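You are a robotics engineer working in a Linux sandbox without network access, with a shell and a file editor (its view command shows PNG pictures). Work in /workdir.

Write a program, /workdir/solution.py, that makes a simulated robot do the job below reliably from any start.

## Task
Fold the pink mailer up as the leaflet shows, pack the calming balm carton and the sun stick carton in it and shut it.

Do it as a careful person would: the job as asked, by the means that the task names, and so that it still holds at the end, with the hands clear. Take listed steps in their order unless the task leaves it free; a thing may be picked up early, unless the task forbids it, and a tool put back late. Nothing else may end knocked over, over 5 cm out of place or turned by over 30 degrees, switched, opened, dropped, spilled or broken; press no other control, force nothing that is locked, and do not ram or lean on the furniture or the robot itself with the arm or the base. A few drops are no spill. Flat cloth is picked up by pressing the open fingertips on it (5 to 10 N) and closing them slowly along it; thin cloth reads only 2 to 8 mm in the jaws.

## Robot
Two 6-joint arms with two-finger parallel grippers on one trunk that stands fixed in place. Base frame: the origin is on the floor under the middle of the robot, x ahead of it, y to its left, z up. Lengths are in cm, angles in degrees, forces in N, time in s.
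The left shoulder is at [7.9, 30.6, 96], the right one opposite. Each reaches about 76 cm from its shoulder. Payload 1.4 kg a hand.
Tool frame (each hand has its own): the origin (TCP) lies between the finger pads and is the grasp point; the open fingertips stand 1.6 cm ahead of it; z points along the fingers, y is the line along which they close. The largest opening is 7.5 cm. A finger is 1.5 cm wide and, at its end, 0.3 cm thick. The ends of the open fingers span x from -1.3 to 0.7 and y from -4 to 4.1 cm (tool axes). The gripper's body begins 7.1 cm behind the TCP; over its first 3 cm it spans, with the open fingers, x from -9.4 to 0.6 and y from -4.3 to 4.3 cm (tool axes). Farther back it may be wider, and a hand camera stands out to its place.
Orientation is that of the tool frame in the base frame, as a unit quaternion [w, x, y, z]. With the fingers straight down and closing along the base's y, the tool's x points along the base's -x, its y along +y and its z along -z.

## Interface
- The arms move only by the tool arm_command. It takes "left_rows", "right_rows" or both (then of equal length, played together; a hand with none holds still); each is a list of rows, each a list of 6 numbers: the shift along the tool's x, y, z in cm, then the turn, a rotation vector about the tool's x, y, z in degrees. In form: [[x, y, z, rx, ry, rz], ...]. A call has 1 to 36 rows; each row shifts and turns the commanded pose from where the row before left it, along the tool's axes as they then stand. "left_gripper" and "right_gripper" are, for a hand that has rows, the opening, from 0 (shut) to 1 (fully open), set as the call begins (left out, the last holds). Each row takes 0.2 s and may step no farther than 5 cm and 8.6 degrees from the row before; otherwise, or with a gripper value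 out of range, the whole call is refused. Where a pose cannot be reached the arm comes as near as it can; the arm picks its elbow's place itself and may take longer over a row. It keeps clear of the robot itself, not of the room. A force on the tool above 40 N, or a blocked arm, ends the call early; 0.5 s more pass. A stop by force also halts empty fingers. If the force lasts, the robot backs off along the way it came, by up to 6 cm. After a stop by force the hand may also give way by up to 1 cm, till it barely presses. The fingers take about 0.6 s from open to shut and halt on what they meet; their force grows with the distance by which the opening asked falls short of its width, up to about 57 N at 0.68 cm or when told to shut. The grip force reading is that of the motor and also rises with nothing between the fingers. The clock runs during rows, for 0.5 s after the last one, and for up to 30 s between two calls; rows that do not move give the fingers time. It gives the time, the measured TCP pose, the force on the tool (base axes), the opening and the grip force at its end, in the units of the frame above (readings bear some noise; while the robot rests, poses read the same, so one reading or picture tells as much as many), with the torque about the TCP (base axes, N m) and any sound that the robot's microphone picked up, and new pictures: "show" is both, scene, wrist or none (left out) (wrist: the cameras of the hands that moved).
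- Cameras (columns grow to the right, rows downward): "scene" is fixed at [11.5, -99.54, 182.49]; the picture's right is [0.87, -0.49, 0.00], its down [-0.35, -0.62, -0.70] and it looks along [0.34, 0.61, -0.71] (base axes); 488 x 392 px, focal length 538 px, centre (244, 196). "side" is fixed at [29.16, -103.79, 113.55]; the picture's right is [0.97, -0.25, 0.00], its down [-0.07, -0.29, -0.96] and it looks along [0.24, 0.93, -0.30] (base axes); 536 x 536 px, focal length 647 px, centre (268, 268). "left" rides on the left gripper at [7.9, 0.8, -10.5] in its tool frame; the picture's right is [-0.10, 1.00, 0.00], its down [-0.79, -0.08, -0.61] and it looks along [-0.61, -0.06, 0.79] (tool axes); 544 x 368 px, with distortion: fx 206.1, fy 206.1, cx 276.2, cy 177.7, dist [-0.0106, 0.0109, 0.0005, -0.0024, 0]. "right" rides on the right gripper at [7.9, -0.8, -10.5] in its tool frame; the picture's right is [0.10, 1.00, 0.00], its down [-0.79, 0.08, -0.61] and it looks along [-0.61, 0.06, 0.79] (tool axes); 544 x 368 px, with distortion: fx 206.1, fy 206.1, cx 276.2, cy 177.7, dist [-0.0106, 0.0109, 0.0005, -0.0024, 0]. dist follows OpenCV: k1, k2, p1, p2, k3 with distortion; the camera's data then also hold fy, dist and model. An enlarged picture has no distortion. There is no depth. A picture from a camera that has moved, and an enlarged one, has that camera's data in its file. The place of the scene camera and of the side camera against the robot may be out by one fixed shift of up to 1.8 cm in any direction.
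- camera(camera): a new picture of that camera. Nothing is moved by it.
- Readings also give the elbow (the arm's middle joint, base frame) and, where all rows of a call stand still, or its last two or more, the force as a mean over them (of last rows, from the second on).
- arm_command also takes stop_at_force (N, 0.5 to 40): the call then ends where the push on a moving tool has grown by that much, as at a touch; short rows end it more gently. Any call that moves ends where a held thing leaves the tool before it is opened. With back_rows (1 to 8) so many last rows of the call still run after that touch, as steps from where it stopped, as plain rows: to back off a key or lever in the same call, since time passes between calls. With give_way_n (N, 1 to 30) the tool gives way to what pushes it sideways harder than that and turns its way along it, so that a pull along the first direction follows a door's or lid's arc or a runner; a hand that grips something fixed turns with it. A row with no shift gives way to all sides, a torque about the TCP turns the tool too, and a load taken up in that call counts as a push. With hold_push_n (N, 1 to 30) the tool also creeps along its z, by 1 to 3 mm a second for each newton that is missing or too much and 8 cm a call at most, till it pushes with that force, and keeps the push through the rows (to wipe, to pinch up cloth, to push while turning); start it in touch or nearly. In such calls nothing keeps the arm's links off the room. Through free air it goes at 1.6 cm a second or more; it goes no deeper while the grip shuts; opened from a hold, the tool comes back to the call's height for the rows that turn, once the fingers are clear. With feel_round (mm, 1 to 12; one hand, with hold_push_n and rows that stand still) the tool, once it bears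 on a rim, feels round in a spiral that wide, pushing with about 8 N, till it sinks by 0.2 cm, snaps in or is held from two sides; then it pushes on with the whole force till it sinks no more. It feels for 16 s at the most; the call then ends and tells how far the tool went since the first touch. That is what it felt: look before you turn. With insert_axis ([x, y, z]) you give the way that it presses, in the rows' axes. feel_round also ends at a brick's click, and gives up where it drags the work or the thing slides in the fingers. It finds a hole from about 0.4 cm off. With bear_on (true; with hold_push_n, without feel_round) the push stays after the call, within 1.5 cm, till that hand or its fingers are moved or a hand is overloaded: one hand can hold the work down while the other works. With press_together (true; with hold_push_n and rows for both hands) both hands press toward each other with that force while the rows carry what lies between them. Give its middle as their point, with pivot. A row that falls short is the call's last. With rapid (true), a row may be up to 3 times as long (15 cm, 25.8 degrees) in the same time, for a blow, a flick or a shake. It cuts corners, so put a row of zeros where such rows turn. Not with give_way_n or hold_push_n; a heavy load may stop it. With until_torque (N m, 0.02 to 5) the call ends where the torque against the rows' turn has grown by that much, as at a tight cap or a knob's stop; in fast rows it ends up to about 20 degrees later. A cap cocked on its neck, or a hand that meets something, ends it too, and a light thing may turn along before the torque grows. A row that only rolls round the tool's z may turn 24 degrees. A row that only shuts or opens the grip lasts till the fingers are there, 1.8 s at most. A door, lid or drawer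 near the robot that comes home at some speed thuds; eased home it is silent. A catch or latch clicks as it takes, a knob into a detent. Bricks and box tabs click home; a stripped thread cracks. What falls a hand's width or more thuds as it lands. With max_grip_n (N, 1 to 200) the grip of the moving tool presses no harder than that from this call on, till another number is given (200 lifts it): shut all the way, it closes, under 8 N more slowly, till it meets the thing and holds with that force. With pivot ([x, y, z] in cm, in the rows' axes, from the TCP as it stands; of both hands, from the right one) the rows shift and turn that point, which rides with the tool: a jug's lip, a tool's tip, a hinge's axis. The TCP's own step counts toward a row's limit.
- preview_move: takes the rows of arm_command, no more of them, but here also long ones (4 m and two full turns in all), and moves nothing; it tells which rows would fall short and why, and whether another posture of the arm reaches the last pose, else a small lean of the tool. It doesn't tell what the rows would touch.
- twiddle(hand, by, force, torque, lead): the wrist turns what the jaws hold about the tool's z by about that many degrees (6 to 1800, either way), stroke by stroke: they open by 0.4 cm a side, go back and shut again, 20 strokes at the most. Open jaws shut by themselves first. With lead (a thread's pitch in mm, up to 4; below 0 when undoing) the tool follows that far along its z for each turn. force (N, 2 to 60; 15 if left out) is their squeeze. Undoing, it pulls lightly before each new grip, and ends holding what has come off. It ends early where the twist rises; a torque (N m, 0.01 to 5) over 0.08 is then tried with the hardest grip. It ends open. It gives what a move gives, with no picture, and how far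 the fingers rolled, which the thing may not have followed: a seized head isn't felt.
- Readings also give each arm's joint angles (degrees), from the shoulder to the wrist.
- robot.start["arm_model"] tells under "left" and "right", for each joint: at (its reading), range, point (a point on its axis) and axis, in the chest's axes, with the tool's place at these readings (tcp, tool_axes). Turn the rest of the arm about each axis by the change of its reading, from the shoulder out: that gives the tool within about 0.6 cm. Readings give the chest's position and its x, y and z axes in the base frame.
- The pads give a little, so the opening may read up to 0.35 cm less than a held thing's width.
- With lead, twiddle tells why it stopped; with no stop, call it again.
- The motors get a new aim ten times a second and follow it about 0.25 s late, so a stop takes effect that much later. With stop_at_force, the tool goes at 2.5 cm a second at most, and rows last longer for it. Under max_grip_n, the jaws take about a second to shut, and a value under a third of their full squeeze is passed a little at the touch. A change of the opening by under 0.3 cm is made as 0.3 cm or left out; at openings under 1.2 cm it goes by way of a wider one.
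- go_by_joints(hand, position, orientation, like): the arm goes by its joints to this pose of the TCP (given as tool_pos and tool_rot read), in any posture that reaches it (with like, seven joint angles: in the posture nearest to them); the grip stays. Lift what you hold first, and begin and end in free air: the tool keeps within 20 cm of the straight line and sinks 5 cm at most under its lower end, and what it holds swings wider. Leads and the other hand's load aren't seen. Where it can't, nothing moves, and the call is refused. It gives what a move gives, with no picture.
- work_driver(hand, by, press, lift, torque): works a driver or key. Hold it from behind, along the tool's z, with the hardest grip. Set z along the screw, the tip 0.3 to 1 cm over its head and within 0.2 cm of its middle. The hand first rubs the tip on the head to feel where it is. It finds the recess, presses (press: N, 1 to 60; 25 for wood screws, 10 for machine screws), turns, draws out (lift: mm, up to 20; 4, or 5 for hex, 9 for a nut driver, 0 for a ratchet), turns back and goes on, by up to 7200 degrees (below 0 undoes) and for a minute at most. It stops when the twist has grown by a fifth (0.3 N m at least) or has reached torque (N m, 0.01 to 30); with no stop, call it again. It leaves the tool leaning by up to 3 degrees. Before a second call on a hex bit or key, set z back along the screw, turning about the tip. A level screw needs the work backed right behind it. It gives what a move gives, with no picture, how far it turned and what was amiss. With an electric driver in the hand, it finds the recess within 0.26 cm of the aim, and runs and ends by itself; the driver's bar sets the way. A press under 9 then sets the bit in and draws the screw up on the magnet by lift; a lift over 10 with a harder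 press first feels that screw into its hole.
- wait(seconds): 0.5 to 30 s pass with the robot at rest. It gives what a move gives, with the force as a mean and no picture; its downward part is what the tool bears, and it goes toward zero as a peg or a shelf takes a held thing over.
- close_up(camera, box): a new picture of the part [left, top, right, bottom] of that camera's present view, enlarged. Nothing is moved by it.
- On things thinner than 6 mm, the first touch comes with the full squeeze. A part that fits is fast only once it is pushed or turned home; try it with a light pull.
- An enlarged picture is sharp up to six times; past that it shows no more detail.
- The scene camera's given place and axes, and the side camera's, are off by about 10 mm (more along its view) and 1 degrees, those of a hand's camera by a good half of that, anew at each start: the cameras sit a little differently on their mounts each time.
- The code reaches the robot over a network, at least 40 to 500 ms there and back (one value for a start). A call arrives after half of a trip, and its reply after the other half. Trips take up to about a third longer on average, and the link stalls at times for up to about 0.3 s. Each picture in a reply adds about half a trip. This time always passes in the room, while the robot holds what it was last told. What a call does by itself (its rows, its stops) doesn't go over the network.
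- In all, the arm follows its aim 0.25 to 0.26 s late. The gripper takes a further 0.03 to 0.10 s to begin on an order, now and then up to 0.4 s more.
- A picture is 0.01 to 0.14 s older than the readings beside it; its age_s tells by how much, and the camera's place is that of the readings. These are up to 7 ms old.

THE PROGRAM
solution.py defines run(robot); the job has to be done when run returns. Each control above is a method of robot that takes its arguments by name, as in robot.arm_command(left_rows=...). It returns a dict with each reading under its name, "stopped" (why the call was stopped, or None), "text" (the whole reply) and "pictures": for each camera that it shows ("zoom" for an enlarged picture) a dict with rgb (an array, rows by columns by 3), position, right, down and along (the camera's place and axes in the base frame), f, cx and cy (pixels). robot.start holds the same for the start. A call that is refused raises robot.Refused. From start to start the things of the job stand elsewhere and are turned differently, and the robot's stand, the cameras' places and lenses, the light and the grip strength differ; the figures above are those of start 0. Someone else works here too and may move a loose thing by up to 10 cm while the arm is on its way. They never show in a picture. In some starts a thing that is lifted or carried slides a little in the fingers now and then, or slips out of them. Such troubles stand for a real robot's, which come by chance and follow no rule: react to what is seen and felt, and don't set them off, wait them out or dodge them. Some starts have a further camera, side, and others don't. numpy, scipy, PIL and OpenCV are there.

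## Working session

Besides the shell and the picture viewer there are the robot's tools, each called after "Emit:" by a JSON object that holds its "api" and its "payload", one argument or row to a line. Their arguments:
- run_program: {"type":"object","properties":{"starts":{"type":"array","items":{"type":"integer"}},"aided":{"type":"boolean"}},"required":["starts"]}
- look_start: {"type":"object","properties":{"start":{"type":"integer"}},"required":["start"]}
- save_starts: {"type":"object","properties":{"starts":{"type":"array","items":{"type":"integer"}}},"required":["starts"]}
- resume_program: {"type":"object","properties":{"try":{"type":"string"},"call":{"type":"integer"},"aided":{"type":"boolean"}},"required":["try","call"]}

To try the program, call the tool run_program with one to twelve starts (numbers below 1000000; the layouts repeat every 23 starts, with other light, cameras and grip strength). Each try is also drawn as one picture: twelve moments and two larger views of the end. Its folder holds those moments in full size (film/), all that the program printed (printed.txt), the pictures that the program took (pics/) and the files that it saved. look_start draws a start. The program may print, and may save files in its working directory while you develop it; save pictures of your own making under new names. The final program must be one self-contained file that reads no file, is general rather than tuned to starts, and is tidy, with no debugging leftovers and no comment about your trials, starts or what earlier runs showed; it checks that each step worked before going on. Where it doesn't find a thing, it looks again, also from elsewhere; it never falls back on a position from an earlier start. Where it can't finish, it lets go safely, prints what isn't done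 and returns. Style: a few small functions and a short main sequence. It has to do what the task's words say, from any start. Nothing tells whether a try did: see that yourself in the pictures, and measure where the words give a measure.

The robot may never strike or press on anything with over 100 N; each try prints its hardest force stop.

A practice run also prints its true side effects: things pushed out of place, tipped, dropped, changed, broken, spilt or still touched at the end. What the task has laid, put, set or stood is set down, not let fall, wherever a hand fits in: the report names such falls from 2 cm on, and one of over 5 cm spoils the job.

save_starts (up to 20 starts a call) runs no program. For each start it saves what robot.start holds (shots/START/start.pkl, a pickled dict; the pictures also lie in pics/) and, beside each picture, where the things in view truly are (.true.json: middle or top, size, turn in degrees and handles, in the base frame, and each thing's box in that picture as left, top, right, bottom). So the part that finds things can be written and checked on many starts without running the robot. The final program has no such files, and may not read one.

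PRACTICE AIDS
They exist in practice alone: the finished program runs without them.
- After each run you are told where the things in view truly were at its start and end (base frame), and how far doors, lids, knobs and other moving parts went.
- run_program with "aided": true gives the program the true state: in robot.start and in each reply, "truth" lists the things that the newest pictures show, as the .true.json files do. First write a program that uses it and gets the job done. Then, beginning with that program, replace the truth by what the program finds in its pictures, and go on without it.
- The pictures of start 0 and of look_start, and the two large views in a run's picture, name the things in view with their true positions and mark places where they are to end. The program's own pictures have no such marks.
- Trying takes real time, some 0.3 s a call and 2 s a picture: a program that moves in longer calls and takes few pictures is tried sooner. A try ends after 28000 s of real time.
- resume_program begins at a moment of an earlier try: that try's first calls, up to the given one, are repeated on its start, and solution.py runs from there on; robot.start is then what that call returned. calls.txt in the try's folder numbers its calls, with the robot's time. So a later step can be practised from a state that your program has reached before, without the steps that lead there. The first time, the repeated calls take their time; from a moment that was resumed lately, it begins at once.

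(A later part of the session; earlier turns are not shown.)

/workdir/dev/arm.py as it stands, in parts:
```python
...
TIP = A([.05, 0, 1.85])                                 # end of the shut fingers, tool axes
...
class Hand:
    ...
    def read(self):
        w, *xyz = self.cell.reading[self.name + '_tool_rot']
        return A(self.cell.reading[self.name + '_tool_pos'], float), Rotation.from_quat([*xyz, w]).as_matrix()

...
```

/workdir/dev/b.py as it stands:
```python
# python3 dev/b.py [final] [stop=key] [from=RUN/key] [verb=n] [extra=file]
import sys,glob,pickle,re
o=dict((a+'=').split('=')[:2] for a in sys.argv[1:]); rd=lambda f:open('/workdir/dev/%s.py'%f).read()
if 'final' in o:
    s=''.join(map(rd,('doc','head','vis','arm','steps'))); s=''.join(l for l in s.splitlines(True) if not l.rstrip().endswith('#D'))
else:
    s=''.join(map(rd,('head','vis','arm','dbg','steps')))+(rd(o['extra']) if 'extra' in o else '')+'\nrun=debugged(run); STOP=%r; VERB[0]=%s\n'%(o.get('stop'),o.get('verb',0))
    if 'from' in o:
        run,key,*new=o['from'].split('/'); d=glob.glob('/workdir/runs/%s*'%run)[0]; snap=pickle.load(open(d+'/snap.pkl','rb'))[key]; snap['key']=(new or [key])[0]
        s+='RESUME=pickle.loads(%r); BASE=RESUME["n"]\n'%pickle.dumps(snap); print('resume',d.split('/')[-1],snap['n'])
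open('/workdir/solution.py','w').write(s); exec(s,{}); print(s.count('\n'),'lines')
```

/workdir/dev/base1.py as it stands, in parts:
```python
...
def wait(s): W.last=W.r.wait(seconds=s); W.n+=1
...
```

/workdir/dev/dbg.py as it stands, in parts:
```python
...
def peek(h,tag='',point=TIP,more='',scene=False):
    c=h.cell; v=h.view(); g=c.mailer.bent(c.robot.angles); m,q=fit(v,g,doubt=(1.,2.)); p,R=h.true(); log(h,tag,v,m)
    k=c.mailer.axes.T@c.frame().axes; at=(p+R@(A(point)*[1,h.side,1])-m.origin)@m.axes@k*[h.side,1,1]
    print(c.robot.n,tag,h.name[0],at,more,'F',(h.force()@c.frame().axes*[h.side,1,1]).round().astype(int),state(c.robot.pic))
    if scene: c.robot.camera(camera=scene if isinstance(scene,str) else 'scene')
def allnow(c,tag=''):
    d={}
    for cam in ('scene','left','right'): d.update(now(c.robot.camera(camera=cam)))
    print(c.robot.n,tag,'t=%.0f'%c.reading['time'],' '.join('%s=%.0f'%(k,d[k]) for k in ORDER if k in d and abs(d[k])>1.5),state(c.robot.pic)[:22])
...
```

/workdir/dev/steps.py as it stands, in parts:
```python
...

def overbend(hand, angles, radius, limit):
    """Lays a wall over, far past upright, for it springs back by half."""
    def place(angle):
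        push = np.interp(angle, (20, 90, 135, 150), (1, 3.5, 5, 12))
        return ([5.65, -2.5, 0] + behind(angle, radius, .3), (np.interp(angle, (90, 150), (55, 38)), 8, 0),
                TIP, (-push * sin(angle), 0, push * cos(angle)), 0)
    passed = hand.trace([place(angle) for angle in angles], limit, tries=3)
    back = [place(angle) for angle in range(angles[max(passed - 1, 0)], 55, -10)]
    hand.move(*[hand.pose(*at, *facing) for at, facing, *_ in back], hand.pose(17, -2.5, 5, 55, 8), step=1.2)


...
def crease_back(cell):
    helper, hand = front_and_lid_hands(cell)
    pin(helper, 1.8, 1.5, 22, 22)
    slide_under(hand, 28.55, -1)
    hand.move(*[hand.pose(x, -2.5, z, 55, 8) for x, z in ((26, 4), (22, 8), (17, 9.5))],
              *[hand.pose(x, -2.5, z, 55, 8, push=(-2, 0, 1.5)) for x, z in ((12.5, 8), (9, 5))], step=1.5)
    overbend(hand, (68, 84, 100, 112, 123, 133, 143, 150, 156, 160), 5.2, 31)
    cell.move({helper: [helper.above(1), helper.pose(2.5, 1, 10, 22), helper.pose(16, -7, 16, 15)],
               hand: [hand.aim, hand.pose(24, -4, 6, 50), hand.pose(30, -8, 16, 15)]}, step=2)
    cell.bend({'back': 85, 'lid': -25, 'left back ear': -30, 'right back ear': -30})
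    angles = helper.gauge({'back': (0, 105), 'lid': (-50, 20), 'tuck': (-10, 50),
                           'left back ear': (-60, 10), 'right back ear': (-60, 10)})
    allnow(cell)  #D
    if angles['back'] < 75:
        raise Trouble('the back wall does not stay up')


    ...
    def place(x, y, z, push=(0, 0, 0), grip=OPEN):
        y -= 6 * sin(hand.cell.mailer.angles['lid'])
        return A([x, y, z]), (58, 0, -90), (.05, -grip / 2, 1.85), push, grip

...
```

Emit:
{"api": "run_program", "payload": {
  "starts": [0,4,9,19],
  "aided": true
}}

```text
start 0: the program ran to its end; ended at 634 s after 377 calls; force stops 1, the hardest at 40 N; side effects: none; picture: runs/068_start0/film.png
truly, at the start (base frame, cm): pink mailer middle [47.3, -17.9, 74.1], turned -102.0 degrees; calming balm carton middle [66.7, 6.1, 74.9], turned -125.0 degrees; pink mailer inside top [47.7, -18.0, 74.3], turned -102.0 degrees; sun stick carton middle [57.3, -43.7, 74.9], turned -177.0 degrees; pink mailer right inner wall middle [43.3, -36.4, 74.1], turned to 0.0 degrees (shut 90.0, open 0.0); pink mailer right wall top middle [44.1, -33.1, 74.1], turned to 0.0 degrees (shut 90.0, open 0.0); pink mailer right front ear middle [36.5, -26.8, 74.1], turned to -0.0 degrees (shut 90.0, open 0.0); pink mailer right outer wall middle [44.8, -29.7, 74.1], turned to -0.0 degrees (shut 90.0, open 0.0)
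truly, at the end (base frame, cm): pink mailer middle [42.8, -0.6, 74.1], turned -92.0 degrees; calming balm carton middle [43.5, 46.8, 74.9], turned -92.0 degrees; pink mailer inside top [43.2, -0.6, 74.3], turned -92.0 degrees; sun stick carton middle [36.3, -46.6, 74.9], turned 84.0 degrees; pink mailer right inner wall middle [42.3, -13.5, 81.4], turned to 76.6 degrees (shut 90.0, open 0.0); pink mailer right wall top middle [42.2, -14.5, 78.4], turned to -2.5 degrees (shut 90.0, open 0.0); pink mailer right front ear middle [38.5, -8.9, 77.7], turned to 88.4 degrees (shut 90.0, open 0.0); pink mailer left front ear middle [36.9, 10.7, 77.1], turned to -0.8 degrees (shut 90.0, open 0.0); pink mailer right outer wall middle [42.3, -11.8, 76.2], turned to 39.5 degrees (shut 90.0, open 0.0); pink mailer left inner wall middle [43.6, 18.3, 74.4], turned to 1.3 degrees (shut 90.0, open 0.0); pink mailer left wall top middle [43.5, 14.9, 74.2], turned to 1.2 degrees (shut 90.0, open 0.0); pink mailer right back ear middle [46.2, -9.6, 77.6], turned to 81.6 degrees (shut 90.0, open 0.0); pink mailer right lid wing middle [52.6, -11.0, 84.7], turned to -1.4 degrees (shut 90.0, open 0.0); pink mailer left outer wall middle [43.3, 11.4, 74.2], turned to 0.4 degrees (shut 90.0, open 0.0); pink mailer left lid wing middle [53.4, 9.0, 84.7], turned to -1.2 degrees (shut 90.0, open 0.0); pink mailer front wall middle [36.5, -0.3, 77.2], turned to 76.7 degrees (shut 90.0, open 0.0)
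truly, parts that move: pink mailer right inner wall turns from 90 (shut) to 0 (open) degrees: 0 at the start, 0 to 130 on the way, 76.6 at the end; pink mailer right wall top turns from 90 (shut) to 0 (open) degrees: 0 at the start, -15.9 to 69.9 on the way, -2.5 at the end; pink mailer right front ear turns from 90 (shut) to 0 (open) degrees: -0 at the start, -3 to 171.7 on the way, 88.4 at the end; pink mailer right outer wall turns from 90 (shut) to 0 (open) degrees: -0 at the start, -0 to 90.5 on the way, 39.5 at the end; pink mailer front wall turns from 90 (shut) to 0 (open) degrees: 0 at the start, 0 to 136.2 on the way, 76.7 at the end; pink mailer left front ear turns from 90 (shut) to 0 (open) degrees: -0 at the start, -3 to -0 on the way, -0.8 at the end; pink mailer left outer wall turns from 90 (shut) to 0 (open) degrees: -0 at the start, -0.2 to 2.8 on the way, 0.4 at the end; pink mailer left wall top turns from 90 (shut) to 0 (open) degrees: 0 at the start, 0 to 11 on the way, 1.2 at the end
crease_front@89:the front wall does not come up
close_side@284:stopped in row 1 (right hand): the force on t
close_side@361:the mailer is not to be seen
close_side@374:the mailer is not to be seen
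  FAILED [('find_mailer', 674), ('look', 545)]
377  t=628 F=77 rFE=88 rBE=82 rO=40 rW=-2 rI=77

start 4: the program ran to its end; ended at 408 s after 306 calls; force stops 0; side effects: none; picture: runs/068_start4/film.png
truly, at the start (base frame, cm): pink mailer middle [45.9, 9.2, 74.1], turned -5.0 degrees; calming balm carton middle [32.3, 39.5, 74.9], turned -28.0 degrees; pink mailer inside top [45.9, 9.6, 74.3], turned -5.0 degrees; sun stick carton middle [54.7, -21.1, 74.9], turned -112.0 degrees; pink mailer left back ear middle [35.8, 18.8, 74.1], turned to 0.0 degrees (shut 90.0, open 0.0); pink mailer left lid wing middle [37.6, 27.5, 74.1], turned to 0.0 degrees (shut 90.0, open 0.0); pink mailer left outer wall middle [34.0, 10.3, 74.1], turned to -0.0 degrees (shut 90.0, open 0.0); pink mailer left wall top middle [30.5, 10.6, 74.1], turned to 0.0 degrees (shut 90.0, open 0.0); pink mailer left inner wall middle [27.1, 11.0, 74.1], turned to 0.0 degrees (shut 90.0, open 0.0); pink mailer back wall middle [46.7, 17.9, 74.1], turned to -0.0 degrees (shut 90.0, open 0.0); pink mailer lid middle [47.6, 26.5, 74.1], turned to -0.0 degrees (shut 90.0, open 0.0); pink mailer left front ear middle [34.1, 1.6, 74.1], turned to -0.0 degrees (shut 90.0, open 0.0); pink mailer tuck flap middle [48.4, 34.8, 74.1], turned to -0.0 degrees (shut 90.0, open 0.0); pink mailer front wall middle [45.1, 0.4, 74.1], turned to 0.0 degrees (shut 90.0, open 0.0); pink mailer right back ear middle [57.7, 16.7, 74.1], turned to 0.0 degrees (shut 90.0, open 0.0); pink mailer right lid wing middle [57.6, 25.6, 74.1], turned to 0.0 degrees (shut 90.0, open 0.0)
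truly, at the end (base frame, cm): pink mailer middle [41.7, 1.0, 74.1], turned -86.0 degrees; calming balm carton middle [44.1, 47.1, 74.9], turned -90.0 degrees; pink mailer inside top [42.1, 1.1, 74.3], turned -86.0 degrees; sun stick carton middle [44.5, -46.6, 74.9], turned -96.0 degrees; pink mailer left inner wall middle [40.3, 19.9, 74.2], turned to -0.0 degrees (shut 90.0, open 0.0); pink mailer left front ear middle [33.9, 11.5, 76.8], turned to 0.0 degrees (shut 90.0, open 0.0); pink mailer right wall top middle [42.7, -11.6, 79.5], turned to 43.9 degrees (shut 90.0, open 0.0); pink mailer left wall top middle [40.6, 16.5, 74.2], turned to -0.0 degrees (shut 90.0, open 0.0); pink mailer right inner wall middle [42.4, -8.6, 80.5], turned to 70.0 degrees (shut 90.0, open 0.0); pink mailer right front ear middle [37.6, -7.8, 78.0], turned to 89.5 degrees (shut 90.0, open 0.0); pink mailer left outer wall middle [40.8, 13.0, 74.2], turned to 0.1 degrees (shut 90.0, open 0.0); pink mailer left lid wing middle [50.6, 11.8, 85.0], turned to 0.1 degrees (shut 90.0, open 0.0); pink mailer right outer wall middle [42.5, -9.7, 76.6], turned to 51.8 degrees (shut 90.0, open 0.0); pink mailer left back ear middle [48.1, 12.3, 77.0], turned to -27.7 degrees (shut 90.0, open 0.0); pink mailer right back ear middle [46.0, -7.5, 77.5], turned to 81.3 degrees (shut 90.0, open 0.0); pink mailer right lid wing middle [52.1, -8.2, 84.9], turned to -1.2 degrees (shut 90.0, open 0.0)
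truly, parts that move: pink mailer left back ear turns from 90 (shut) to 0 (open) degrees: 0 at the start, -72.7 to 0.1 on the way, -27.7 at the end; pink mailer left lid wing turns from 90 (shut) to 0 (open) degrees: 0 at the start, 0 to 0.1 on the way, 0.1 at the end; pink mailer left outer wall turns from 90 (shut) to 0 (open) degrees: -0 at the start, -0 to 0.2 on the way, 0.1 at the end; pink mailer left wall top turns from 90 (shut) to 0 (open) degrees: 0 at the start, 0 to 0 on the way, -0 at the end; pink mailer left inner wall turns from 90 (shut) to 0 (open) degrees: 0 at the start, 0 to 0 on the way, -0 at the end; pink mailer back wall turns from 90 (shut) to 0 (open) degrees: -0 at the start, -0 to 159.7 on the way, 81.9 at the end; pink mailer lid turns from 90 (shut) to 0 (open) degrees: -0 at the start, -58.2 to 7.6 on the way, -25.9 at the end; pink mailer left front ear turns from 90 (shut) to 0 (open) degrees: -0 at the start, -0 to -0 on the way, 0 at the end
close_side@252:the side wall is not locked
close_side@270:the mailer is not to be seen
close_side@291:the mailer is not to be seen
  !! 305 go_home  ['right(row 1: joint 4 at its end (1 is at the shoulder); short by 1.2 cm and 0.0 degrees)']
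Not done: folding the right side, folding the left side, packing the calming balm, packing the sun stick, folding the tuck flap, folding the wings, shutting the lid

start 9: the program ran to its end; ended at 550 s after 361 calls; force stops 0; side effects: none; picture: runs/068_start9/film.png
truly, at the start (base frame, cm): pink mailer middle [45.9, 5.0, 74.1], turned -170.0 degrees; calming balm carton middle [26.7, 29.9, 74.9], turned -114.0 degrees; pink mailer inside top [46.0, 4.6, 74.3], turned -170.0 degrees; sun stick carton middle [32.4, -22.4, 74.9], turned -153.0 degrees; pink mailer right lid wing middle [39.0, -13.9, 74.1], turned to 0.0 degrees (shut 90.0, open 0.0); pink mailer right back ear middle [36.6, -5.4, 74.1], turned to 0.0 degrees (shut 90.0, open 0.0); pink mailer right front ear middle [33.6, 11.7, 74.1], turned to -0.0 degrees (shut 90.0, open 0.0); pink mailer right wall top middle [30.7, 2.4, 74.1], turned to 0.0 degrees (shut 90.0, open 0.0); pink mailer right inner wall middle [27.3, 1.8, 74.1], turned to 0.0 degrees (shut 90.0, open 0.0); pink mailer right outer wall middle [34.1, 3.0, 74.1], turned to -0.0 degrees (shut 90.0, open 0.0); pink mailer lid middle [48.9, -12.2, 74.1], turned to -0.0 degrees (shut 90.0, open 0.0); pink mailer back wall middle [47.4, -3.7, 74.1], turned to -0.0 degrees (shut 90.0, open 0.0); pink mailer front wall middle [44.4, 13.7, 74.1], turned to 0.0 degrees (shut 90.0, open 0.0); pink mailer tuck flap middle [50.3, -20.3, 74.1], turned to -0.0 degrees (shut 90.0, open 0.0); pink mailer left lid wing middle [58.8, -10.5, 74.1], turned to 0.0 degrees (shut 90.0, open 0.0); pink mailer left front ear middle [55.3, 15.5, 74.1], turned to -0.0 degrees (shut 90.0, open 0.0)
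truly, at the end (base frame, cm): pink mailer middle [43.6, -2.8, 74.1], turned -100.0 degrees; calming balm carton middle [36.0, 47.0, 74.9], turned -88.0 degrees; pink mailer inside top [44.0, -2.9, 74.3], turned -100.0 degrees; sun stick carton middle [44.1, -47.0, 74.9], turned 91.0 degrees; pink mailer right wall top middle [42.1, -11.2, 80.4], turned to 91.8 degrees (shut 90.0, open 0.0); pink mailer right lid wing middle [50.0, -14.2, 85.3], turned to 0.1 degrees (shut 90.0, open 0.0); pink mailer right front ear middle [39.0, -10.7, 77.2], turned to 89.5 degrees (shut 90.0, open 0.0); pink mailer right outer wall middle [42.0, -11.6, 77.3], turned to 89.6 degrees (shut 90.0, open 0.0); pink mailer right inner wall middle [42.1, -10.9, 77.3], turned to 87.5 degrees (shut 90.0, open 0.0); pink mailer right back ear middle [45.2, -11.8, 77.2], turned to 89.5 degrees (shut 90.0, open 0.0); pink mailer left wall top middle [45.0, 5.5, 80.4], turned to 93.3 degrees (shut 90.0, open 0.0); pink mailer left front ear middle [41.9, 6.1, 77.2], turned to 89.5 degrees (shut 90.0, open 0.0); pink mailer left outer wall middle [45.1, 5.9, 77.3], turned to 89.6 degrees (shut 90.0, open 0.0); pink mailer left inner wall middle [45.0, 5.2, 77.3], turned to 86.0 degrees (shut 90.0, open 0.0); pink mailer front wall middle [38.0, -1.9, 77.3], turned to 89.4 degrees (shut 90.0, open 0.0); pink mailer lid middle [51.7, -4.3, 85.3], turned to -27.6 degrees (shut 90.0, open 0.0)
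truly, parts that move: pink mailer right lid wing turns from 90 (shut) to 0 (open) degrees: 0 at the start, 0 to 0.1 on the way, 0.1 at the end; pink mailer right back ear turns from 90 (shut) to 0 (open) degrees: 0 at the start, -77.6 to 168.8 on the way, 89.5 at the end; pink mailer right front ear turns from 90 (shut) to 0 (open) degrees: -0 at the start, -0 to 165.8 on the way, 89.5 at the end; pink mailer right wall top turns from 90 (shut) to 0 (open) degrees: 0 at the start, -0.1 to 91.9 on the way, 91.8 at the end; pink mailer right inner wall turns from 90 (shut) to 0 (open) degrees: 0 at the start, 0 to 111.5 on the way, 87.5 at the end; pink mailer right outer wall turns from 90 (shut) to 0 (open) degrees: -0 at the start, -0 to 90.4 on the way, 89.6 at the end; pink mailer lid turns from 90 (shut) to 0 (open) degrees: -0 at the start, -59 to 4.4 on the way, -27.6 at the end; pink mailer back wall turns from 90 (shut) to 0 (open) degrees: -0 at the start, -0 to 161.1 on the way, 89.5 at the end
close_side@296:the side wall is not locked
close_side@332:the mailer is not to be seen
close_side@350:the mailer is not to be seen
  !! 357 go_home  ['left (row 1: joint 4 at its end (1 is at the shoulder); short by 1.2 cm and 1.0 degrees)']
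Not done: folding the left side, packing the calming balm, packing the sun stick, folding the tuck flap, folding the wings, shutting the lid

start 19: the program ran to its end; ended at 535 s after 346 calls; force stops 1, the hardest at 72 N; side effects: none; picture: runs/068_start19/film.png
truly, at the start (base frame, cm): pink mailer middle [52.7, -2.4, 74.1], turned 67.0 degrees; calming balm carton middle [37.0, 26.8, 74.9], turned 88.0 degrees; pink mailer inside top [52.3, -2.3, 74.3], turned 67.0 degrees; sun stick carton middle [38.6, -30.3, 74.9], turned 70.0 degrees; pink mailer right lid wing middle [40.4, 13.5, 74.1], turned to 0.0 degrees (shut 90.0, open 0.0); pink mailer tuck flap middle [28.9, 7.5, 74.1], turned to -0.0 degrees (shut 90.0, open 0.0); pink mailer lid middle [36.6, 4.3, 74.1], turned to -0.0 degrees (shut 90.0, open 0.0); pink mailer right back ear middle [48.9, 11.0, 74.1], turned to 0.0 degrees (shut 90.0, open 0.0); pink mailer left lid wing middle [32.7, -5.0, 74.1], turned to 0.0 degrees (shut 90.0, open 0.0); pink mailer left back ear middle [40.4, -9.3, 74.1], turned to 0.0 degrees (shut 90.0, open 0.0); pink mailer back wall middle [44.5, 1.0, 74.1], turned to -0.0 degrees (shut 90.0, open 0.0); pink mailer left inner wall middle [45.4, -19.9, 74.1], turned to 0.0 degrees (shut 90.0, open 0.0); pink mailer left wall top middle [46.7, -16.7, 74.1], turned to 0.0 degrees (shut 90.0, open 0.0); pink mailer left outer wall middle [48.0, -13.5, 74.1], turned to -0.0 degrees (shut 90.0, open 0.0); pink mailer right outer wall middle [57.3, 8.6, 74.1], turned to -0.0 degrees (shut 90.0, open 0.0); pink mailer right wall top middle [58.6, 11.8, 74.1], turned to 0.0 degrees (shut 90.0, open 0.0)
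truly, at the end (base frame, cm): pink mailer middle [45.4, 1.2, 74.1], turned -79.0 degrees; calming balm carton middle [44.1, 47.2, 74.9], turned 90.0 degrees; pink mailer inside top [45.8, 1.3, 74.3], turned -79.0 degrees; sun stick carton middle [44.1, -46.4, 74.9], turned 89.0 degrees; pink mailer left inner wall middle [41.8, 19.8, 74.2], turned to -0.0 degrees (shut 90.0, open 0.0); pink mailer left front ear middle [36.5, 10.8, 76.9], turned to 0.0 degrees (shut 90.0, open 0.0); pink mailer left wall top middle [42.5, 16.5, 74.2], turned to -0.0 degrees (shut 90.0, open 0.0); pink mailer left outer wall middle [43.1, 13.0, 74.2], turned to 0.0 degrees (shut 90.0, open 0.0); pink mailer right wall top middle [47.8, -11.3, 79.4], turned to 32.0 degrees (shut 90.0, open 0.0); pink mailer left lid wing middle [53.4, 13.0, 85.0], turned to 0.1 degrees (shut 90.0, open 0.0); pink mailer right front ear middle [42.4, -8.0, 77.9], turned to 89.0 degrees (shut 90.0, open 0.0); pink mailer right inner wall middle [47.2, -8.6, 81.0], turned to 72.0 degrees (shut 90.0, open 0.0); pink mailer left back ear middle [50.2, 13.3, 76.9], turned to -12.8 degrees (shut 90.0, open 0.0); pink mailer right outer wall middle [47.4, -9.4, 76.6], turned to 51.2 degrees (shut 90.0, open 0.0); pink mailer front wall middle [38.6, 0.0, 77.0], turned to 66.0 degrees (shut 90.0, open 0.0); pink mailer right back ear middle [51.0, -6.6, 77.7], turned to 84.9 degrees (shut 90.0, open 0.0)
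truly, parts that move: pink mailer right lid wing turns from 90 (shut) to 0 (open) degrees: 0 at the start, -6 to 5.1 on the way, 1.3 at the end; pink mailer tuck flap turns from 90 (shut) to 0 (open) degrees: -0 at the start, -0 to 48.2 on the way, 15.3 at the end; pink mailer lid turns from 90 (shut) to 0 (open) degrees: -0 at the start, -39.9 to 9 on the way, -15.4 at the end; pink mailer right back ear turns from 90 (shut) to 0 (open) degrees: 0 at the start, -35.9 to 166.8 on the way, 84.9 at the end; pink mailer left lid wing turns from 90 (shut) to 0 (open) degrees: 0 at the start, 0 to 0.1 on the way, 0.1 at the end; pink mailer left back ear turns from 90 (shut) to 0 (open) degrees: 0 at the start, -35.9 to 0.1 on the way, -12.8 at the end; pink mailer back wall turns from 90 (shut) to 0 (open) degrees: -0 at the start, -0 to 149.5 on the way, 74.7 at the end; pink mailer left inner wall turns from 90 (shut) to 0 (open) degrees: 0 at the start, 0 to 0 on the way, -0 at the end
close_side@219:the ears do not stay in
close_side@318:stopped in row 1 (right hand): the force on t
close_side@335:the front wall is not in the hand
  !! 345 go_home  ['right(row 1: joint 4 at its end (1 is at the shoulder); short by 2.9 cm and 0.0 degrees)']
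Not done: folding the right side, folding the left side, packing the calming balm, packing the sun stick, folding the tuck flap, folding the wings, shutting the lid
```

```bash
cd /workdir; cat runs/068_start0/log.txt | cut -c1-170
```

```text
== calibrate.1 0 t0
[[ 0.3 -0.   0.7  0.3  0.5  1.4]
 [ 0.3  0.1  0.7  0.2  0.5  1.4]
 [ 0.3  0.1  0.8  0.2  0.5  1.5]]
== find_mailer.1 9 t12
13 find_mailer l q0.65 d4.2,2  # M47.3,-17.9 y-102 t0 
== park.1 13 t15
19 cal miss 0.07 err [ 1.  -1.5] 2 (-16, 40)
21 cal miss 0.09 err [ 1.2 -1.1] 2 (-8, 40)
== park.2 29 t51
35 sun miss 0.07 err [ 0.7 -0.5] 4 (-8, 0)
37 sun miss 0.09 err [0.7 0.3] 5 (0, -20)
== lay_sideways.1 45 t80
48 stroke r q0.90 d0.7,3  
50 stroke r q0.94 d0.6,1  # M42.1,-8.9 y-100 t0 
55 stroke r q0.93 d1.4,1  # M38.0,3.4 y-133 t0 
60 stroke r q0.94 d1.2,1  # M38.6,4.6 y-159 t0 
65 stroke r q0.91 d1.0,1  # M39.5,4.4 y-174 t0 
70 stroke r q0.88 d0.5,0  # M40.2,4.4 y-179 t0 
== crease_front.1 70 t135
   peeled 12 86
89 see_flap l q0.79 d0.8,2  # F=8
   gauge F 6(8)
crease_front: the front wall does not come up
  FAILED [('crease_front', 859)]
92  t=166 F=8 
102 find_mailer r q0.79 d0.4,1  # M40.1,4.1 y-178 t0 
   peeled 12 56
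121 see_flap l q0.82 d0.8,1  # F=26
   gauge F 26(26)
139 see_flap l q0.84 d0.2,0  # F=76
   gauge F 78(76)
== raise_tuck.1 140 t246
   peeled 12 31
159 peel r q0.81 d0.2,1  # T=7
   peeled 12 57
170 see_flap r q0.74 d1.3,2  # T=24
   gauge T 23(24)
== crease_back.1 170 t297
206 crease_back l q0.85 d0.9,2 lBE~-35 # F=72 B=88 L=-26 T=18 rBE=-33
   gauge B 85(88) L -27(-26) T 21(18) lBE -35(0) rBE -34(-33)
209  t=353 F=72 B=88 L=-26 T=18 rBE=-33 
== face_robot.1 209 t353
212 face_robot r q0.95 d0.5,1  # lBE=-33
219 face_robot r q0.93 d1.9,1  # M40.8,-1.2 y-89 t0 F=77 rBE=-26
== close_side.1 219 t382
221 hold l q0.90 d2.7,4  # B=84
226 held l [ 3.3 -5.5  4.2]  F [ 0  0 13] # M41.3,0.2 y-93 t0 F=91 B=82 lBE=-29
   gauge B 82(82) L -25(-26) rBE -28(-26) rFE -1(-1)
231 e90 r [10.2  2.8  3.1]  F [ 1  1 -1] # B=84 rBE=71
233 e160 r [5.8 4.9 2.5]  F [ 1 -2  1] # B=78 rBE=166
236 see_side r q0.94 d0.2,0  # rBE=88
   gauge B 79(78) L -25(-26) rBE 88(88) rFE -1(-1)
239 e90 r [ 9.5 -2.1  2.8]  F [2 0 1] # M41.3,0.2 y-92 t0 rFE=77
241 e160 r [ 5.9 -4.3  1.9]  F [1 3 0] # rFE=172
244 see_side r q0.95 d0.1,0  # rFE=92
   gauge B 79(78) L -25(-26) rBE 88(88) rFE 92(92)
247 lifted r [25.  -3.3  0.6]  F [0 0 0] # M40.9,0.6 y-92 t13 F=79 lBE=-27
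250 under r [22.  -3.1  0.7]  F [ 4  1 -1] # M40.9,1.7 y-91 t0 F=92 rO=3 rW=3 rI=3
256 raise_side r q0.77 d1.5,0  # M40.9,1.7 y-90 t0 rO=73
271 pinched r [8.3 2.7 3.5] 1.16 F [ 1 -1  0] # M41.3,1.3 y-91 t0 B=80 rFE=90 rBE=90 rO=90 rW=63 rI=114
274 pressed r [8.4 3.1 3.5] 0.86 F [  5 -12  24] # M41.6,1.4 y-89 t0 rW=61 rI=118
276 eased r [8.1 2.9 2. ] 1.6 F [ 1 -4 14] # rW=66 rI=108
279 pinched r [8.2 2.  2.8] 0.84 F [ 0  1 -4] # M41.5,1.2 y-90 t0 B=82 rW=61 rI=118
283 pressed r [8.4 3.  2.8] 0.88 F [  4 -11  25] # M42.0,1.4 y-89 t0 F=91
  !! 284 latch_side stopped in row 1 (right hand): the force on the tool passed its limit at 40 N (the readings are from []
close_side: stopped in row 1 (right hand): the force on the tool passed its limit at 40 N (the readings are from after the stop); the commanded pose is now the measured o
  FAILED [('close_side', 1063), ('latch_side', 1046), ('move', 479), ('move', 383)]
287  t=488 F=91 B=82 L=-26 rFE=90 rBE=90 rO=90 rW=64 rI=110 # rW=64 rI=110
  !! 290 go_home  ['left (row 2: the arm would meet the other arm; short by 1.5 cm and 1.0 degrees)']
298 find_mailer l q0.69 d1.4,1 rI~0 rW~0 rO~81 # M41.6,0.8 y-90 t0 rFE=87 rBE=87 rO=52 rW=36 rI=71
300 hold l q0.53 d1.2,1 rI~0 rW~0 rO~81 F~90 # F=77 B=80
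305 held l [ 2.9 -5.4  4.5]  F [ 2 -2  9] # M41.8,0.5 y-92 t0 F=91 rFE=90
   gauge B 78(79) L -24(-26) rBE 72(87) rFE 81(90)
325 pinched r [5.6 1.3 4. ] 5.72 F [-2 -4  5] # M44.2,1.0 y-89 t0 F=87 B=92 rBE=138 rO=86 rW=-9 rI=121
329 pressed r [5.5 3.5 3.3] 5.82 F [ 1 -7 24] # rBE=132 rO=84 rW=11 rI=104
331 eased r [5.5 3.5 3.5] 5.6 F [ 1 -8 24] # rBE=129 rW=-10 rI=123
334 pinched r [6.4 1.7 3.1] 5.52 F [-2  0 -1] # M43.2,0.1 y-90 t1 rBE=119 rO=82 rW=-5 rI=121
338 pressed r [6.7 1.6 2.4] 5.64 F [  1 -10  26] # M43.3,0.3 y-90 t0 rBE=115 rW=4 rI=114
340 eased r [6.5 2.5 2.6] 5.56 F [ 2 -9 25] # rBE=113 rW=-0 rI=119
343 pinched r [7.1 1.9 2.8] 5.56 F [-3  0 -3] # M42.8,-0.1 y-91 t1 F=89 rBE=102 rO=79 rW=1
347 pressed r [7.1 1.6 2. ] 5.62 F [  1 -14  28] # M43.0,0.1 y-90 t0 rBE=97 rW=6 rI=116
349 eased r [7.1 1.7 2.2] 5.56 F [  1 -10  28] # rBE=93 rW=4 rI=118
352 pinched r [7.1 2.  2.3] 5.54 F [-4 -1 -3] # M42.6,-0.2 y-91 t1 rBE=89 rW=2
356 pressed r [7.  1.8 2.1] 5.6 F [  1 -11  29] # M42.7,0.0 y-91 t0 rW=6 rI=116
358 eased r [7.1 1.8 2.1] 5.56 F [ 1 -8 30] 
361 close_side r q0.02 d0.4,0 rI~90 rW~90 rO~61 lBE~-35 rBE~72 # M42.4,-6.9 y-99 t21 F=92 B=80 rG=-2 rBE=81 lO=3 lW=7 rO=26 rW=-1 rI=130
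close_side: the mailer is not to be seen
  FAILED [('close_side', 1065), ('gauge', 555), ('look', 545)]
364  t=611 F=92 B=80 rG=-2 rFE=88 lBE=-25 rBE=81 lO=3 lW=7 rO=26 rI=130 
374 find_mailer l q0.15 d2.2,2 rI~90 rW~90 rO~63 F~90 lBE~-35 rBE~72 # M42.8,-0.6 y-92 t0 F=77 rFE=88 lO=0 lW=1 rO=40 rI=77
close_side: the mailer is not to be seen
  FAILED [('find_mailer', 674), ('look', 545)]
377  t=628 F=77 rFE=88 rBE=82 rO=40 rW=-2 rI=77 
```

```bash
cd /workdir && for s in 4 9 19; do echo "#### $s"; sed -n '/== crease_back.1/,$p' runs/068_start$s/log.txt | grep -v '^   gauge\|e90\|FAILED' | cut -c1-150 | head -58; done
```

```text
#### 4
== crease_back.1 125 t172
154 crease_back r q0.87 d0.8,1 rBE~-36 # B=84 L=-26 T=20 lBE=-35
157  t=212 F=63 B=84 L=-26 T=20 lBE=-35 
== face_robot.1 157 t212
160 face_robot l q0.91 d1.0,1  # rBE=-35
167 face_robot l q0.81 d0.7,1  # M41.5,-0.3 y-88 t0 lBE=-32
== close_side.1 167 t236
169 hold l q0.82 d0.7,1  # B=81
174 held l [ 3.  -5.7  4.5]  F [ 1 -2 12] # F=89 rBE=-30
181 e160 r [6.  4.5 1.6]  F [ 1 -2 -1] # B=79 rBE=159
184 see_side r q0.87 d0.1,0  # rBE=81
189 e160 r [ 6.1 -4.2  1.5]  F [ 0  2 -2] # rFE=172
192 see_side r q0.83 d0.1,0  # rFE=90
195 lifted r [24.9 -3.6  0.1]  F [0 0 0] # M40.8,0.4 y-88 t13 F=76 lBE=-28
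198 under r [21.6 -3.7  0.9]  F [3 0 0] # M40.8,1.3 y-87 t0 F=91 rO=4 rW=4 rI=4
203 raise_side r q0.81 d2.2,1 lBE~-38 # M40.8,1.3 y-86 t0 rBE=85 rO=74
218 pinched r [8.5 2.4 2. ] 0.9 F [ 0  1 -2] # rBE=90 rO=90 rW=59 rI=121
222 pressed r [8.6 2.9 1.9] 0.92 F [ 5 -9 21] # M41.3,1.3 y-85 t0 B=81
224 eased r [8.2 2.8 2. ] 1.63 F [ 2 -8 16] # rW=62 rI=110
227 pinched r [8.5 2.7 2.1] 0.89 F [ 2  0 -3] # rI=117
230 pressed r [8.5 2.9 1.9] 0.89 F [  6 -12  26] 
232 eased r [8.3 3.  2. ] 1.63 F [  4 -10  24] # rW=72 rI=102
235 pinched r [8.5 2.7 2.1] 0.89 F [ 1  2 -4] # M41.3,1.1 y-86 t0 rW=67 rI=113
238 pressed r [8.5 3.1 2. ] 0.92 F [  9 -11  25] # M41.6,1.2 y-84 t0 
240 eased r [8.3 3.2 2. ] 1.63 F [ 3 -7 22] # rW=72 rI=101
243 pinched r [8.5 2.8 2.2] 0.89 F [ 1  1 -4] # M41.4,1.1 y-86 t0 rW=67 rI=113
247 pressed r [8.7 2.7 2. ] 0.92 F [  7 -12  30] # M41.7,1.2 y-84 t0 rW=68
249 eased r [8.1 3.2 2. ] 1.56 F [ 4 -9 29] # rW=71 rI=102
252 close_side r q0.69 d1.7,3 lBE~-38 rO~74 rW~90 rI~90 # M41.6,1.0 y-86 t0 rBE=81 rO=52 rW=44 rI=70
close_side: the side wall is not locked
255  t=348 F=90 B=82 rFE=90 lBE=-28 rBE=81 rO=52 rW=44 rI=70 
close_side: the mailer is not to be seen
273  t=369 F=63 rFE=90 rBE=81 rO=52 rW=44 rI=70 # F=63
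  !! 276 go_home  ['right(row 1: joint 4 at its end (1 is at the shoulder); short by 1.1 cm and 0.0 degrees)']
  !! 280 go_home  ['left (row 1: joint 4 at its end (1 is at the shoulder); short by 2.8 cm and 0.0 degrees)']
  !! 281 go_home  ['left (row 1: joint 4 at its end (1 is at the shoulder); short by 1.3 cm and 0.0 degrees)']
close_side: the mailer is not to be seen
294  t=392 rFE=90 lBE=-28 rBE=81 rO=52 rW=44 rI=70 
  !! 297 go_home  ['left (row 1: joint 4 at its end (1 is at the shoulder); short by 1.0 cm and 0.0 degrees)']
  !! 298 go_home  ['left (row 1: joint 4 at its end (1 is at the shoulder); short by 2.5 cm and 0.0 degrees)']
  !! 299 go_home  ['left (row 1: joint 4 at its end (1 is at the shoulder); short by 1.1 cm and 0.0 degrees)']
  !! 303 go_home  ['right(row 1: joint 4 at its end (1 is at the shoulder); short by 1.5 cm and 0.0 degrees)']
  !! 304 go_home  ['right(row 1: joint 4 at its end (1 is at the shoulder); short by 2.8 cm and 1.0 degrees)']
  !! 305 go_home  ['right(row 1: joint 4 at its end (1 is at the shoulder); short by 1.2 cm and 0.0 degrees)']
Not done: folding the right side, folding the left side, packing the calming balm, packing the sun stick, folding the tuck flap, folding the wings, sh
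#### 9
== crease_back.1 121 t180
146 crease_back l q0.91 d0.7,0 lBE~-40 # M40.1,5.4 y-179 t0 B=85 L=-28 T=20 rBE=-38
149  t=218 F=63 B=85 L=-28 T=20 rBE=-38 
== face_robot.1 149 t218
159 face_robot r q0.89 d1.8,0 lBE~-40 # M41.9,0.4 y-89 t0 rBE=-36
== close_side.1 159 t244
161 hold l q0.83 d1.1,2  # B=82 lBE=-38
166 held l [ 3.3 -5.7  5.2]  F [ 3 -3 12] # M41.1,0.1 y-87 t0 F=89 lBE=-36 rBE=-30
173 e160 r [5.9 4.7 2.4]  F [ 1 -2  0] # rBE=169
176 see_side r q0.93 d0.3,0  # rBE=88
181 e160 r [ 5.3 -4.   1.6]  F [1 3 0] # rFE=166
184 see_side r q0.92 d0.1,0  # rFE=88
187 lifted r [24.2 -4.6  1.7]  F [1 0 1] # M40.7,0.4 y-87 t15 F=74 lBE=-31
190 under r [21.1 -4.   0.4]  F [ 1 -1  0] # M40.6,1.4 y-85 t0 F=91 B=80 rO=5 rW=5 rI=4
197 raise_side r q0.77 d1.8,2 lBE~-40 # M40.8,1.4 y-84 t0 rO=78 rI=2
211 pinched r [8.4 1.5 3.7] 1.14 F [ 2 -2 -1] # B=82 rFE=90 rBE=91 rO=90 rW=69 rI=107
  ~ 214 heard: click, click
215 pressed r [8.7 2.7 1.5] 0.97 F [ 4 -6 23] # B=83 rW=80 rI=100
217 eased r [8.8 2.4 1. ] 1.58 F [ 2 -4 22] # B=88 rW=91 rI=89
220 close_side r q0.90 d0.8,1 lBE~-40 # rBE=90
== close_side.2 223 t344
225 hold r q0.87 d1.0,3 lBE~-40 
230 held r [ 3.3 -5.7  4.5]  F [ 1 -1  9] # M41.1,-0.3 y-92 t0 
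237 e160 l [5.5 4.5 2.9]  F [ 1 -2 -1] # lBE=153
240 see_side l q0.85 d0.1,0  # lBE=80
245 e160 l [ 6.3 -4.4  3. ]  F [3 4 1] # lFE=170
248 see_side l q0.85 d0.1,0  # lFE=91
251 lifted l [23.8 -3.2  2.4]  F [ 0  0 -1] # M40.5,-0.7 y-92 t2 
254 under l [21.8 -3.7  1.6]  F [3 0 0] # M40.8,-1.6 y-92 t0 lO=4 lW=6 lI=6
261 raise_side l q0.84 d2.0,1  # M41.1,-1.7 y-94 t0 lBE=88 lO=76 lI=4
278 pinched l [8.2 1.4 3.3] 2.03 F [ 0 -1 -3] # lFE=90 lO=89 lW=98 lI=64
282 pressed l [8.8 3.4 1.5] 2.66 F [ 3 -8 20] 
284 eased l [9.  3.4 1.5] 2.26 F [ 6 -9 27] # lBE=90 lW=86 lI=79
  !! 285 latch_side stopped in row 10 (left hand): the held thing left the tool; the commanded pose is now the measured  []
287 pinched l [9.5 2.6 2.8] 0.89 F [1 0 0] # M41.2,-1.0 y-92 t0 lW=72 lI=108
291 pressed l [9.9 2.6 2.9] 0.89 F [  7 -13  25] # M42.0,-1.5 y-94 t0 lW=76 lI=104
  ~ 292 heard: click, click
293 eased l [9.5 3.2 1.9] 1.61 F [ 4 -4 19] # lW=93 lI=86
296 close_side l q0.74 d0.5,3 lO~77 lBE~80 # M42.0,-1.4 y-93 t0 
close_side: the side wall is not locked
299  t=450 F=90 B=89 lFE=90 rFE=90 rBE=90 lO=90 lW=93 lI=86 rO=90 rW=92 rI=88 
317 hold r q0.46 d2.4,2 lO~77 lBE~80 lW~44 lI~60 
322 held r [ 1.3 -5.1  6.6]  F [ 3 -1 11] # M43.2,-1.5 y-89 t1 B=90
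329 e160 l [6.7 6.  2.5]  F [ 4 -1  0] # M43.9,-3.0 y-100 t8 F=89
332 see_side l q0.25 d1.7,2 B~106 lFE~102 lO~77 lBE~102 lW~44 lI~60 # M43.9,-3.0 y-100 t9 
close_side: the mailer is not to be seen
335  t=508 F=89 B=90 lFE=90 rFE=90 lBE=90 rBE=90 lO=90 lW=93 lI=86 rO=90 rW=92 rI=88 
close_side: the mailer is not to be seen
353  t=535 L=-28 T=20 lFE=90 rFE=90 rBE=90 lO=90 lW=93 lI=86 rO=90 rW=92 rI=88 # M43.6,-2.8 y-100 t0 
  !! 356 go_home  ['left (row 1: joint 4 at its end (1 is at the shoulder); short by 2.0 cm and 0.0 degrees)']
  !! 357 go_home  ['left (row 1: joint 4 at its end (1 is at the shoulder); short by 1.2 cm and 1.0 degrees)']
Not done: folding the left side, packing the calming balm, packing the sun stick, folding the tuck flap, folding the wings, shutting the lid
#### 19
== crease_back.1 128 t189
153 crease_back r q0.94 d0.7,1 rBE~-18 # B=78 L=-17 T=15 lBE=-18
156  t=227 F=66 B=78 L=-17 T=15 lBE=-18 
== face_robot.1 156 t227
159 face_robot l q0.93 d2.5,4 rBE~-18 
166 face_robot l q0.87 d1.9,2 rBE~-18 # M40.7,-1.3 y-88 t0 lBE=-13
== close_side.1 166 t252
168 hold l q0.85 d1.3,4 rBE~-18 # B=74
173 held l [ 2.9 -5.6  4.8]  F [ 1 -1 13] # M40.7,-0.3 y-85 t0 F=90 rBE=-13
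180 e160 r [5.7 5.1 2.3]  F [ 1 -2  0] # B=67 rBE=167
183 see_side r q0.90 d0.1,0  # rBE=86
188 e160 r [ 5.5 -4.1  1.6]  F [ 1  3 -1] # rFE=168
191 see_side r q0.88 d0.1,0  # rFE=89
194 nudged r [8.8 4.6 4.2]  F [4 1 0] # M40.9,0.0 y-83 t0 B=82 rG=2 rBE=91
198 see_side r q0.87 d0.3,0 rFE~-2 # B=70 rBE=86
203 e160 r [ 5.6 -4.1  1.7]  F [1 1 0] # rFE=169
206 see_side r q0.87 d0.2,0  # rFE=93
209 nudged r [8.9 4.8 4.2]  F [6 4 0] # M41.0,0.1 y-82 t0 B=89
213 see_side r q0.88 d0.3,0 rFE~-2 # B=74
218 e160 r [ 5.6 -4.1  1.7]  F [1 3 1] # rFE=169
close_side: the ears do not stay in
222  t=348 F=90 B=74 rFE=96 lBE=-13 rBE=86 # rFE=96
232 find_mailer r q0.82 d1.2,0 rFE~85 # M41.2,0.1 y-83 t0 
234 hold l q0.61 d1.5,3 F~90 rFE~85 # F=66
239 held l [ 3.3 -5.7  4.4]  F [ 2 -2 12] # M41.1,-0.6 y-85 t0 F=88
244 nudged r [8.7 4.7 3.9]  F [3 2 0] # M41.2,-0.5 y-84 t0 B=84 rBE=90
248 see_side r q0.86 d0.4,0  # B=71 rBE=86
251 nudged r [8.8 5.1 3.9]  F [4 2 0] # M41.3,-0.3 y-83 t0 B=88 rBE=88
255 see_side r q0.91 d0.2,0  # B=73 rBE=86
258 nudged r [8.8 4.9 4. ]  F [5 4 0] # M41.5,-0.2 y-82 t0 B=91 rG=5
262 see_side r q0.90 d0.2,0  # M41.5,-0.2 y-83 t0 B=76 rG=1
265 lifted r [23.9 -4.4  1.7]  F [0 1 0] # M41.2,-0.1 y-83 t15 F=74 B=74
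268 under r [21.2 -3.6  0.4]  F [ 3  1 -1] # M41.1,0.9 y-82 t0 F=90 rO=5 rW=5 rI=5
274 raise_side r q0.77 d2.2,3  # rO=76 rI=2
  !! 285 roll_side stopped in row 1 (right hand): the held thing left the tool; the commanded pose is now the measured  []
  !! 287 latch_side stopped in row 3 (right hand): the held thing left the tool; the commanded pose is now the measured  []
291 pinched r [7.6 0.4 3.2] 2.75 F [ 0 -1  0] # M43.1,1.6 y-80 t1 F=86 rFE=92 rBE=89 rO=90 rW=40 rI=114
297 pressed r [7.2 2.1 0.9] 2.88 F [-2 -3 21] # M43.7,2.0 y-79 t1 B=79 rW=50 rI=111
299 eased r [7.8 2.3 0.9] 1.85 F [ 2 -7 18] # rFE=90 rW=53 rI=117
  !! 300 latch_side stopped in row 6 (right hand): the held thing left the tool; the commanded pose is now the measured  []
  !! 301 latch_side stopped in row 1 (right hand): the held thing left the tool; the commanded pose is now the measured  []
304 pinched r [8.4 0.7 1.8] 0.86 F [ 0  1 -3] # M43.3,0.8 y-82 t2 B=81 rW=58 rI=122
308 pressed r [8.2 1.9 1. ] 0.88 F [ 4 -9 25] # M44.0,2.2 y-80 t1 rW=60 rI=120
310 eased r [8.  2.  0.6] 1.61 F [ 3 -5 21] # F=84 rW=58 rI=117
313 pinched r [8.4 0.5 1.9] 0.86 F [ 1  1 -3] # M43.4,0.8 y-82 t2 rI=121
317 pressed r [7.9 2.2 0.9] 0.88 F [ 3 -9 25] # M44.3,2.2 y-80 t1 rW=60 rI=119
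  !! 318 latch_side stopped in row 1 (right hand): the force on the tool passed its limit at 72 N (the readings are from []
close_side: stopped in row 1 (right hand): the force on the tool passed its limit at 72 N (the readings are from after the stop); the commanded pose i
321  t=494 F=83 B=81 rFE=90 lBE=-13 rBE=90 rO=90 rW=56 rI=119 # F=83 rW=56
331 find_mailer r q0.77 d1.2,1 rO~77 rW~0 rI~0 F~90 # M45.4,1.2 y-79 t0 F=66 rBE=85 rO=51 rW=32 rI=72
333 hold l q0.55 d2.1,3 rO~77 rW~0 rI~0 F~90 # B=75
close_side: the front wall is not in the hand
338  t=521 F=66 B=75 L=-15 rFE=89 lBE=-13 rBE=85 rO=51 rW=32 rI=72 
  !! 343 withdraw  ['right(row 4: joint 4 at its end (1 is at the shoulder); short by 0.7 cm and 0.0 degrees)']
  !! 344 go_home  ['right(row 1: joint 4 at its end (1 is at the shoulder); short by 1.4 cm and 0.0 degrees)']
  !! 345 go_home  ['right(row 1: joint 4 at its end (1 is at the shoulder); short by 2.9 cm and 0.0 degrees)']
Not done: folding the right side, folding the left side, packing the calming balm, packing the sun stick, folding the tuck flap, folding the wings, sh
```

```bash
cd /workdir
python3 - <<'E'
s=open('dev/steps.py').read()
s=s.replace("def overbend(hand, angles, radius, limit):","def overbend(hand, angles, radius, limit, seconds=0):")
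s=s.replace("""    back = [place(angle) for angle in range(""","""    peek(hand, 'over', TIP, passed)  #D
    for _ in range(seconds // 30):
        hand.cell.robot.wait(seconds=30)
        peek(hand, 'over', TIP, passed)  #D
    back = [place(angle) for angle in range(""")
s=s.replace("156, 160), 5.2, 31)","156, 160), 5.2, 31, 60)")
open('dev/steps.py','w').write(s)
E
cat > dev/x3.py <<'E'
def raise_side(hand):
    allnow(hand.cell); hand.cell.robot.wait(seconds=30); hand.cell.robot.wait(seconds=30); allnow(hand.cell); raise Halt
E
python3 dev/b.py from=068_start19/crease_back.1 verb=1 extra=x3
```

```text
resume 068_start19 128
1312 lines
```

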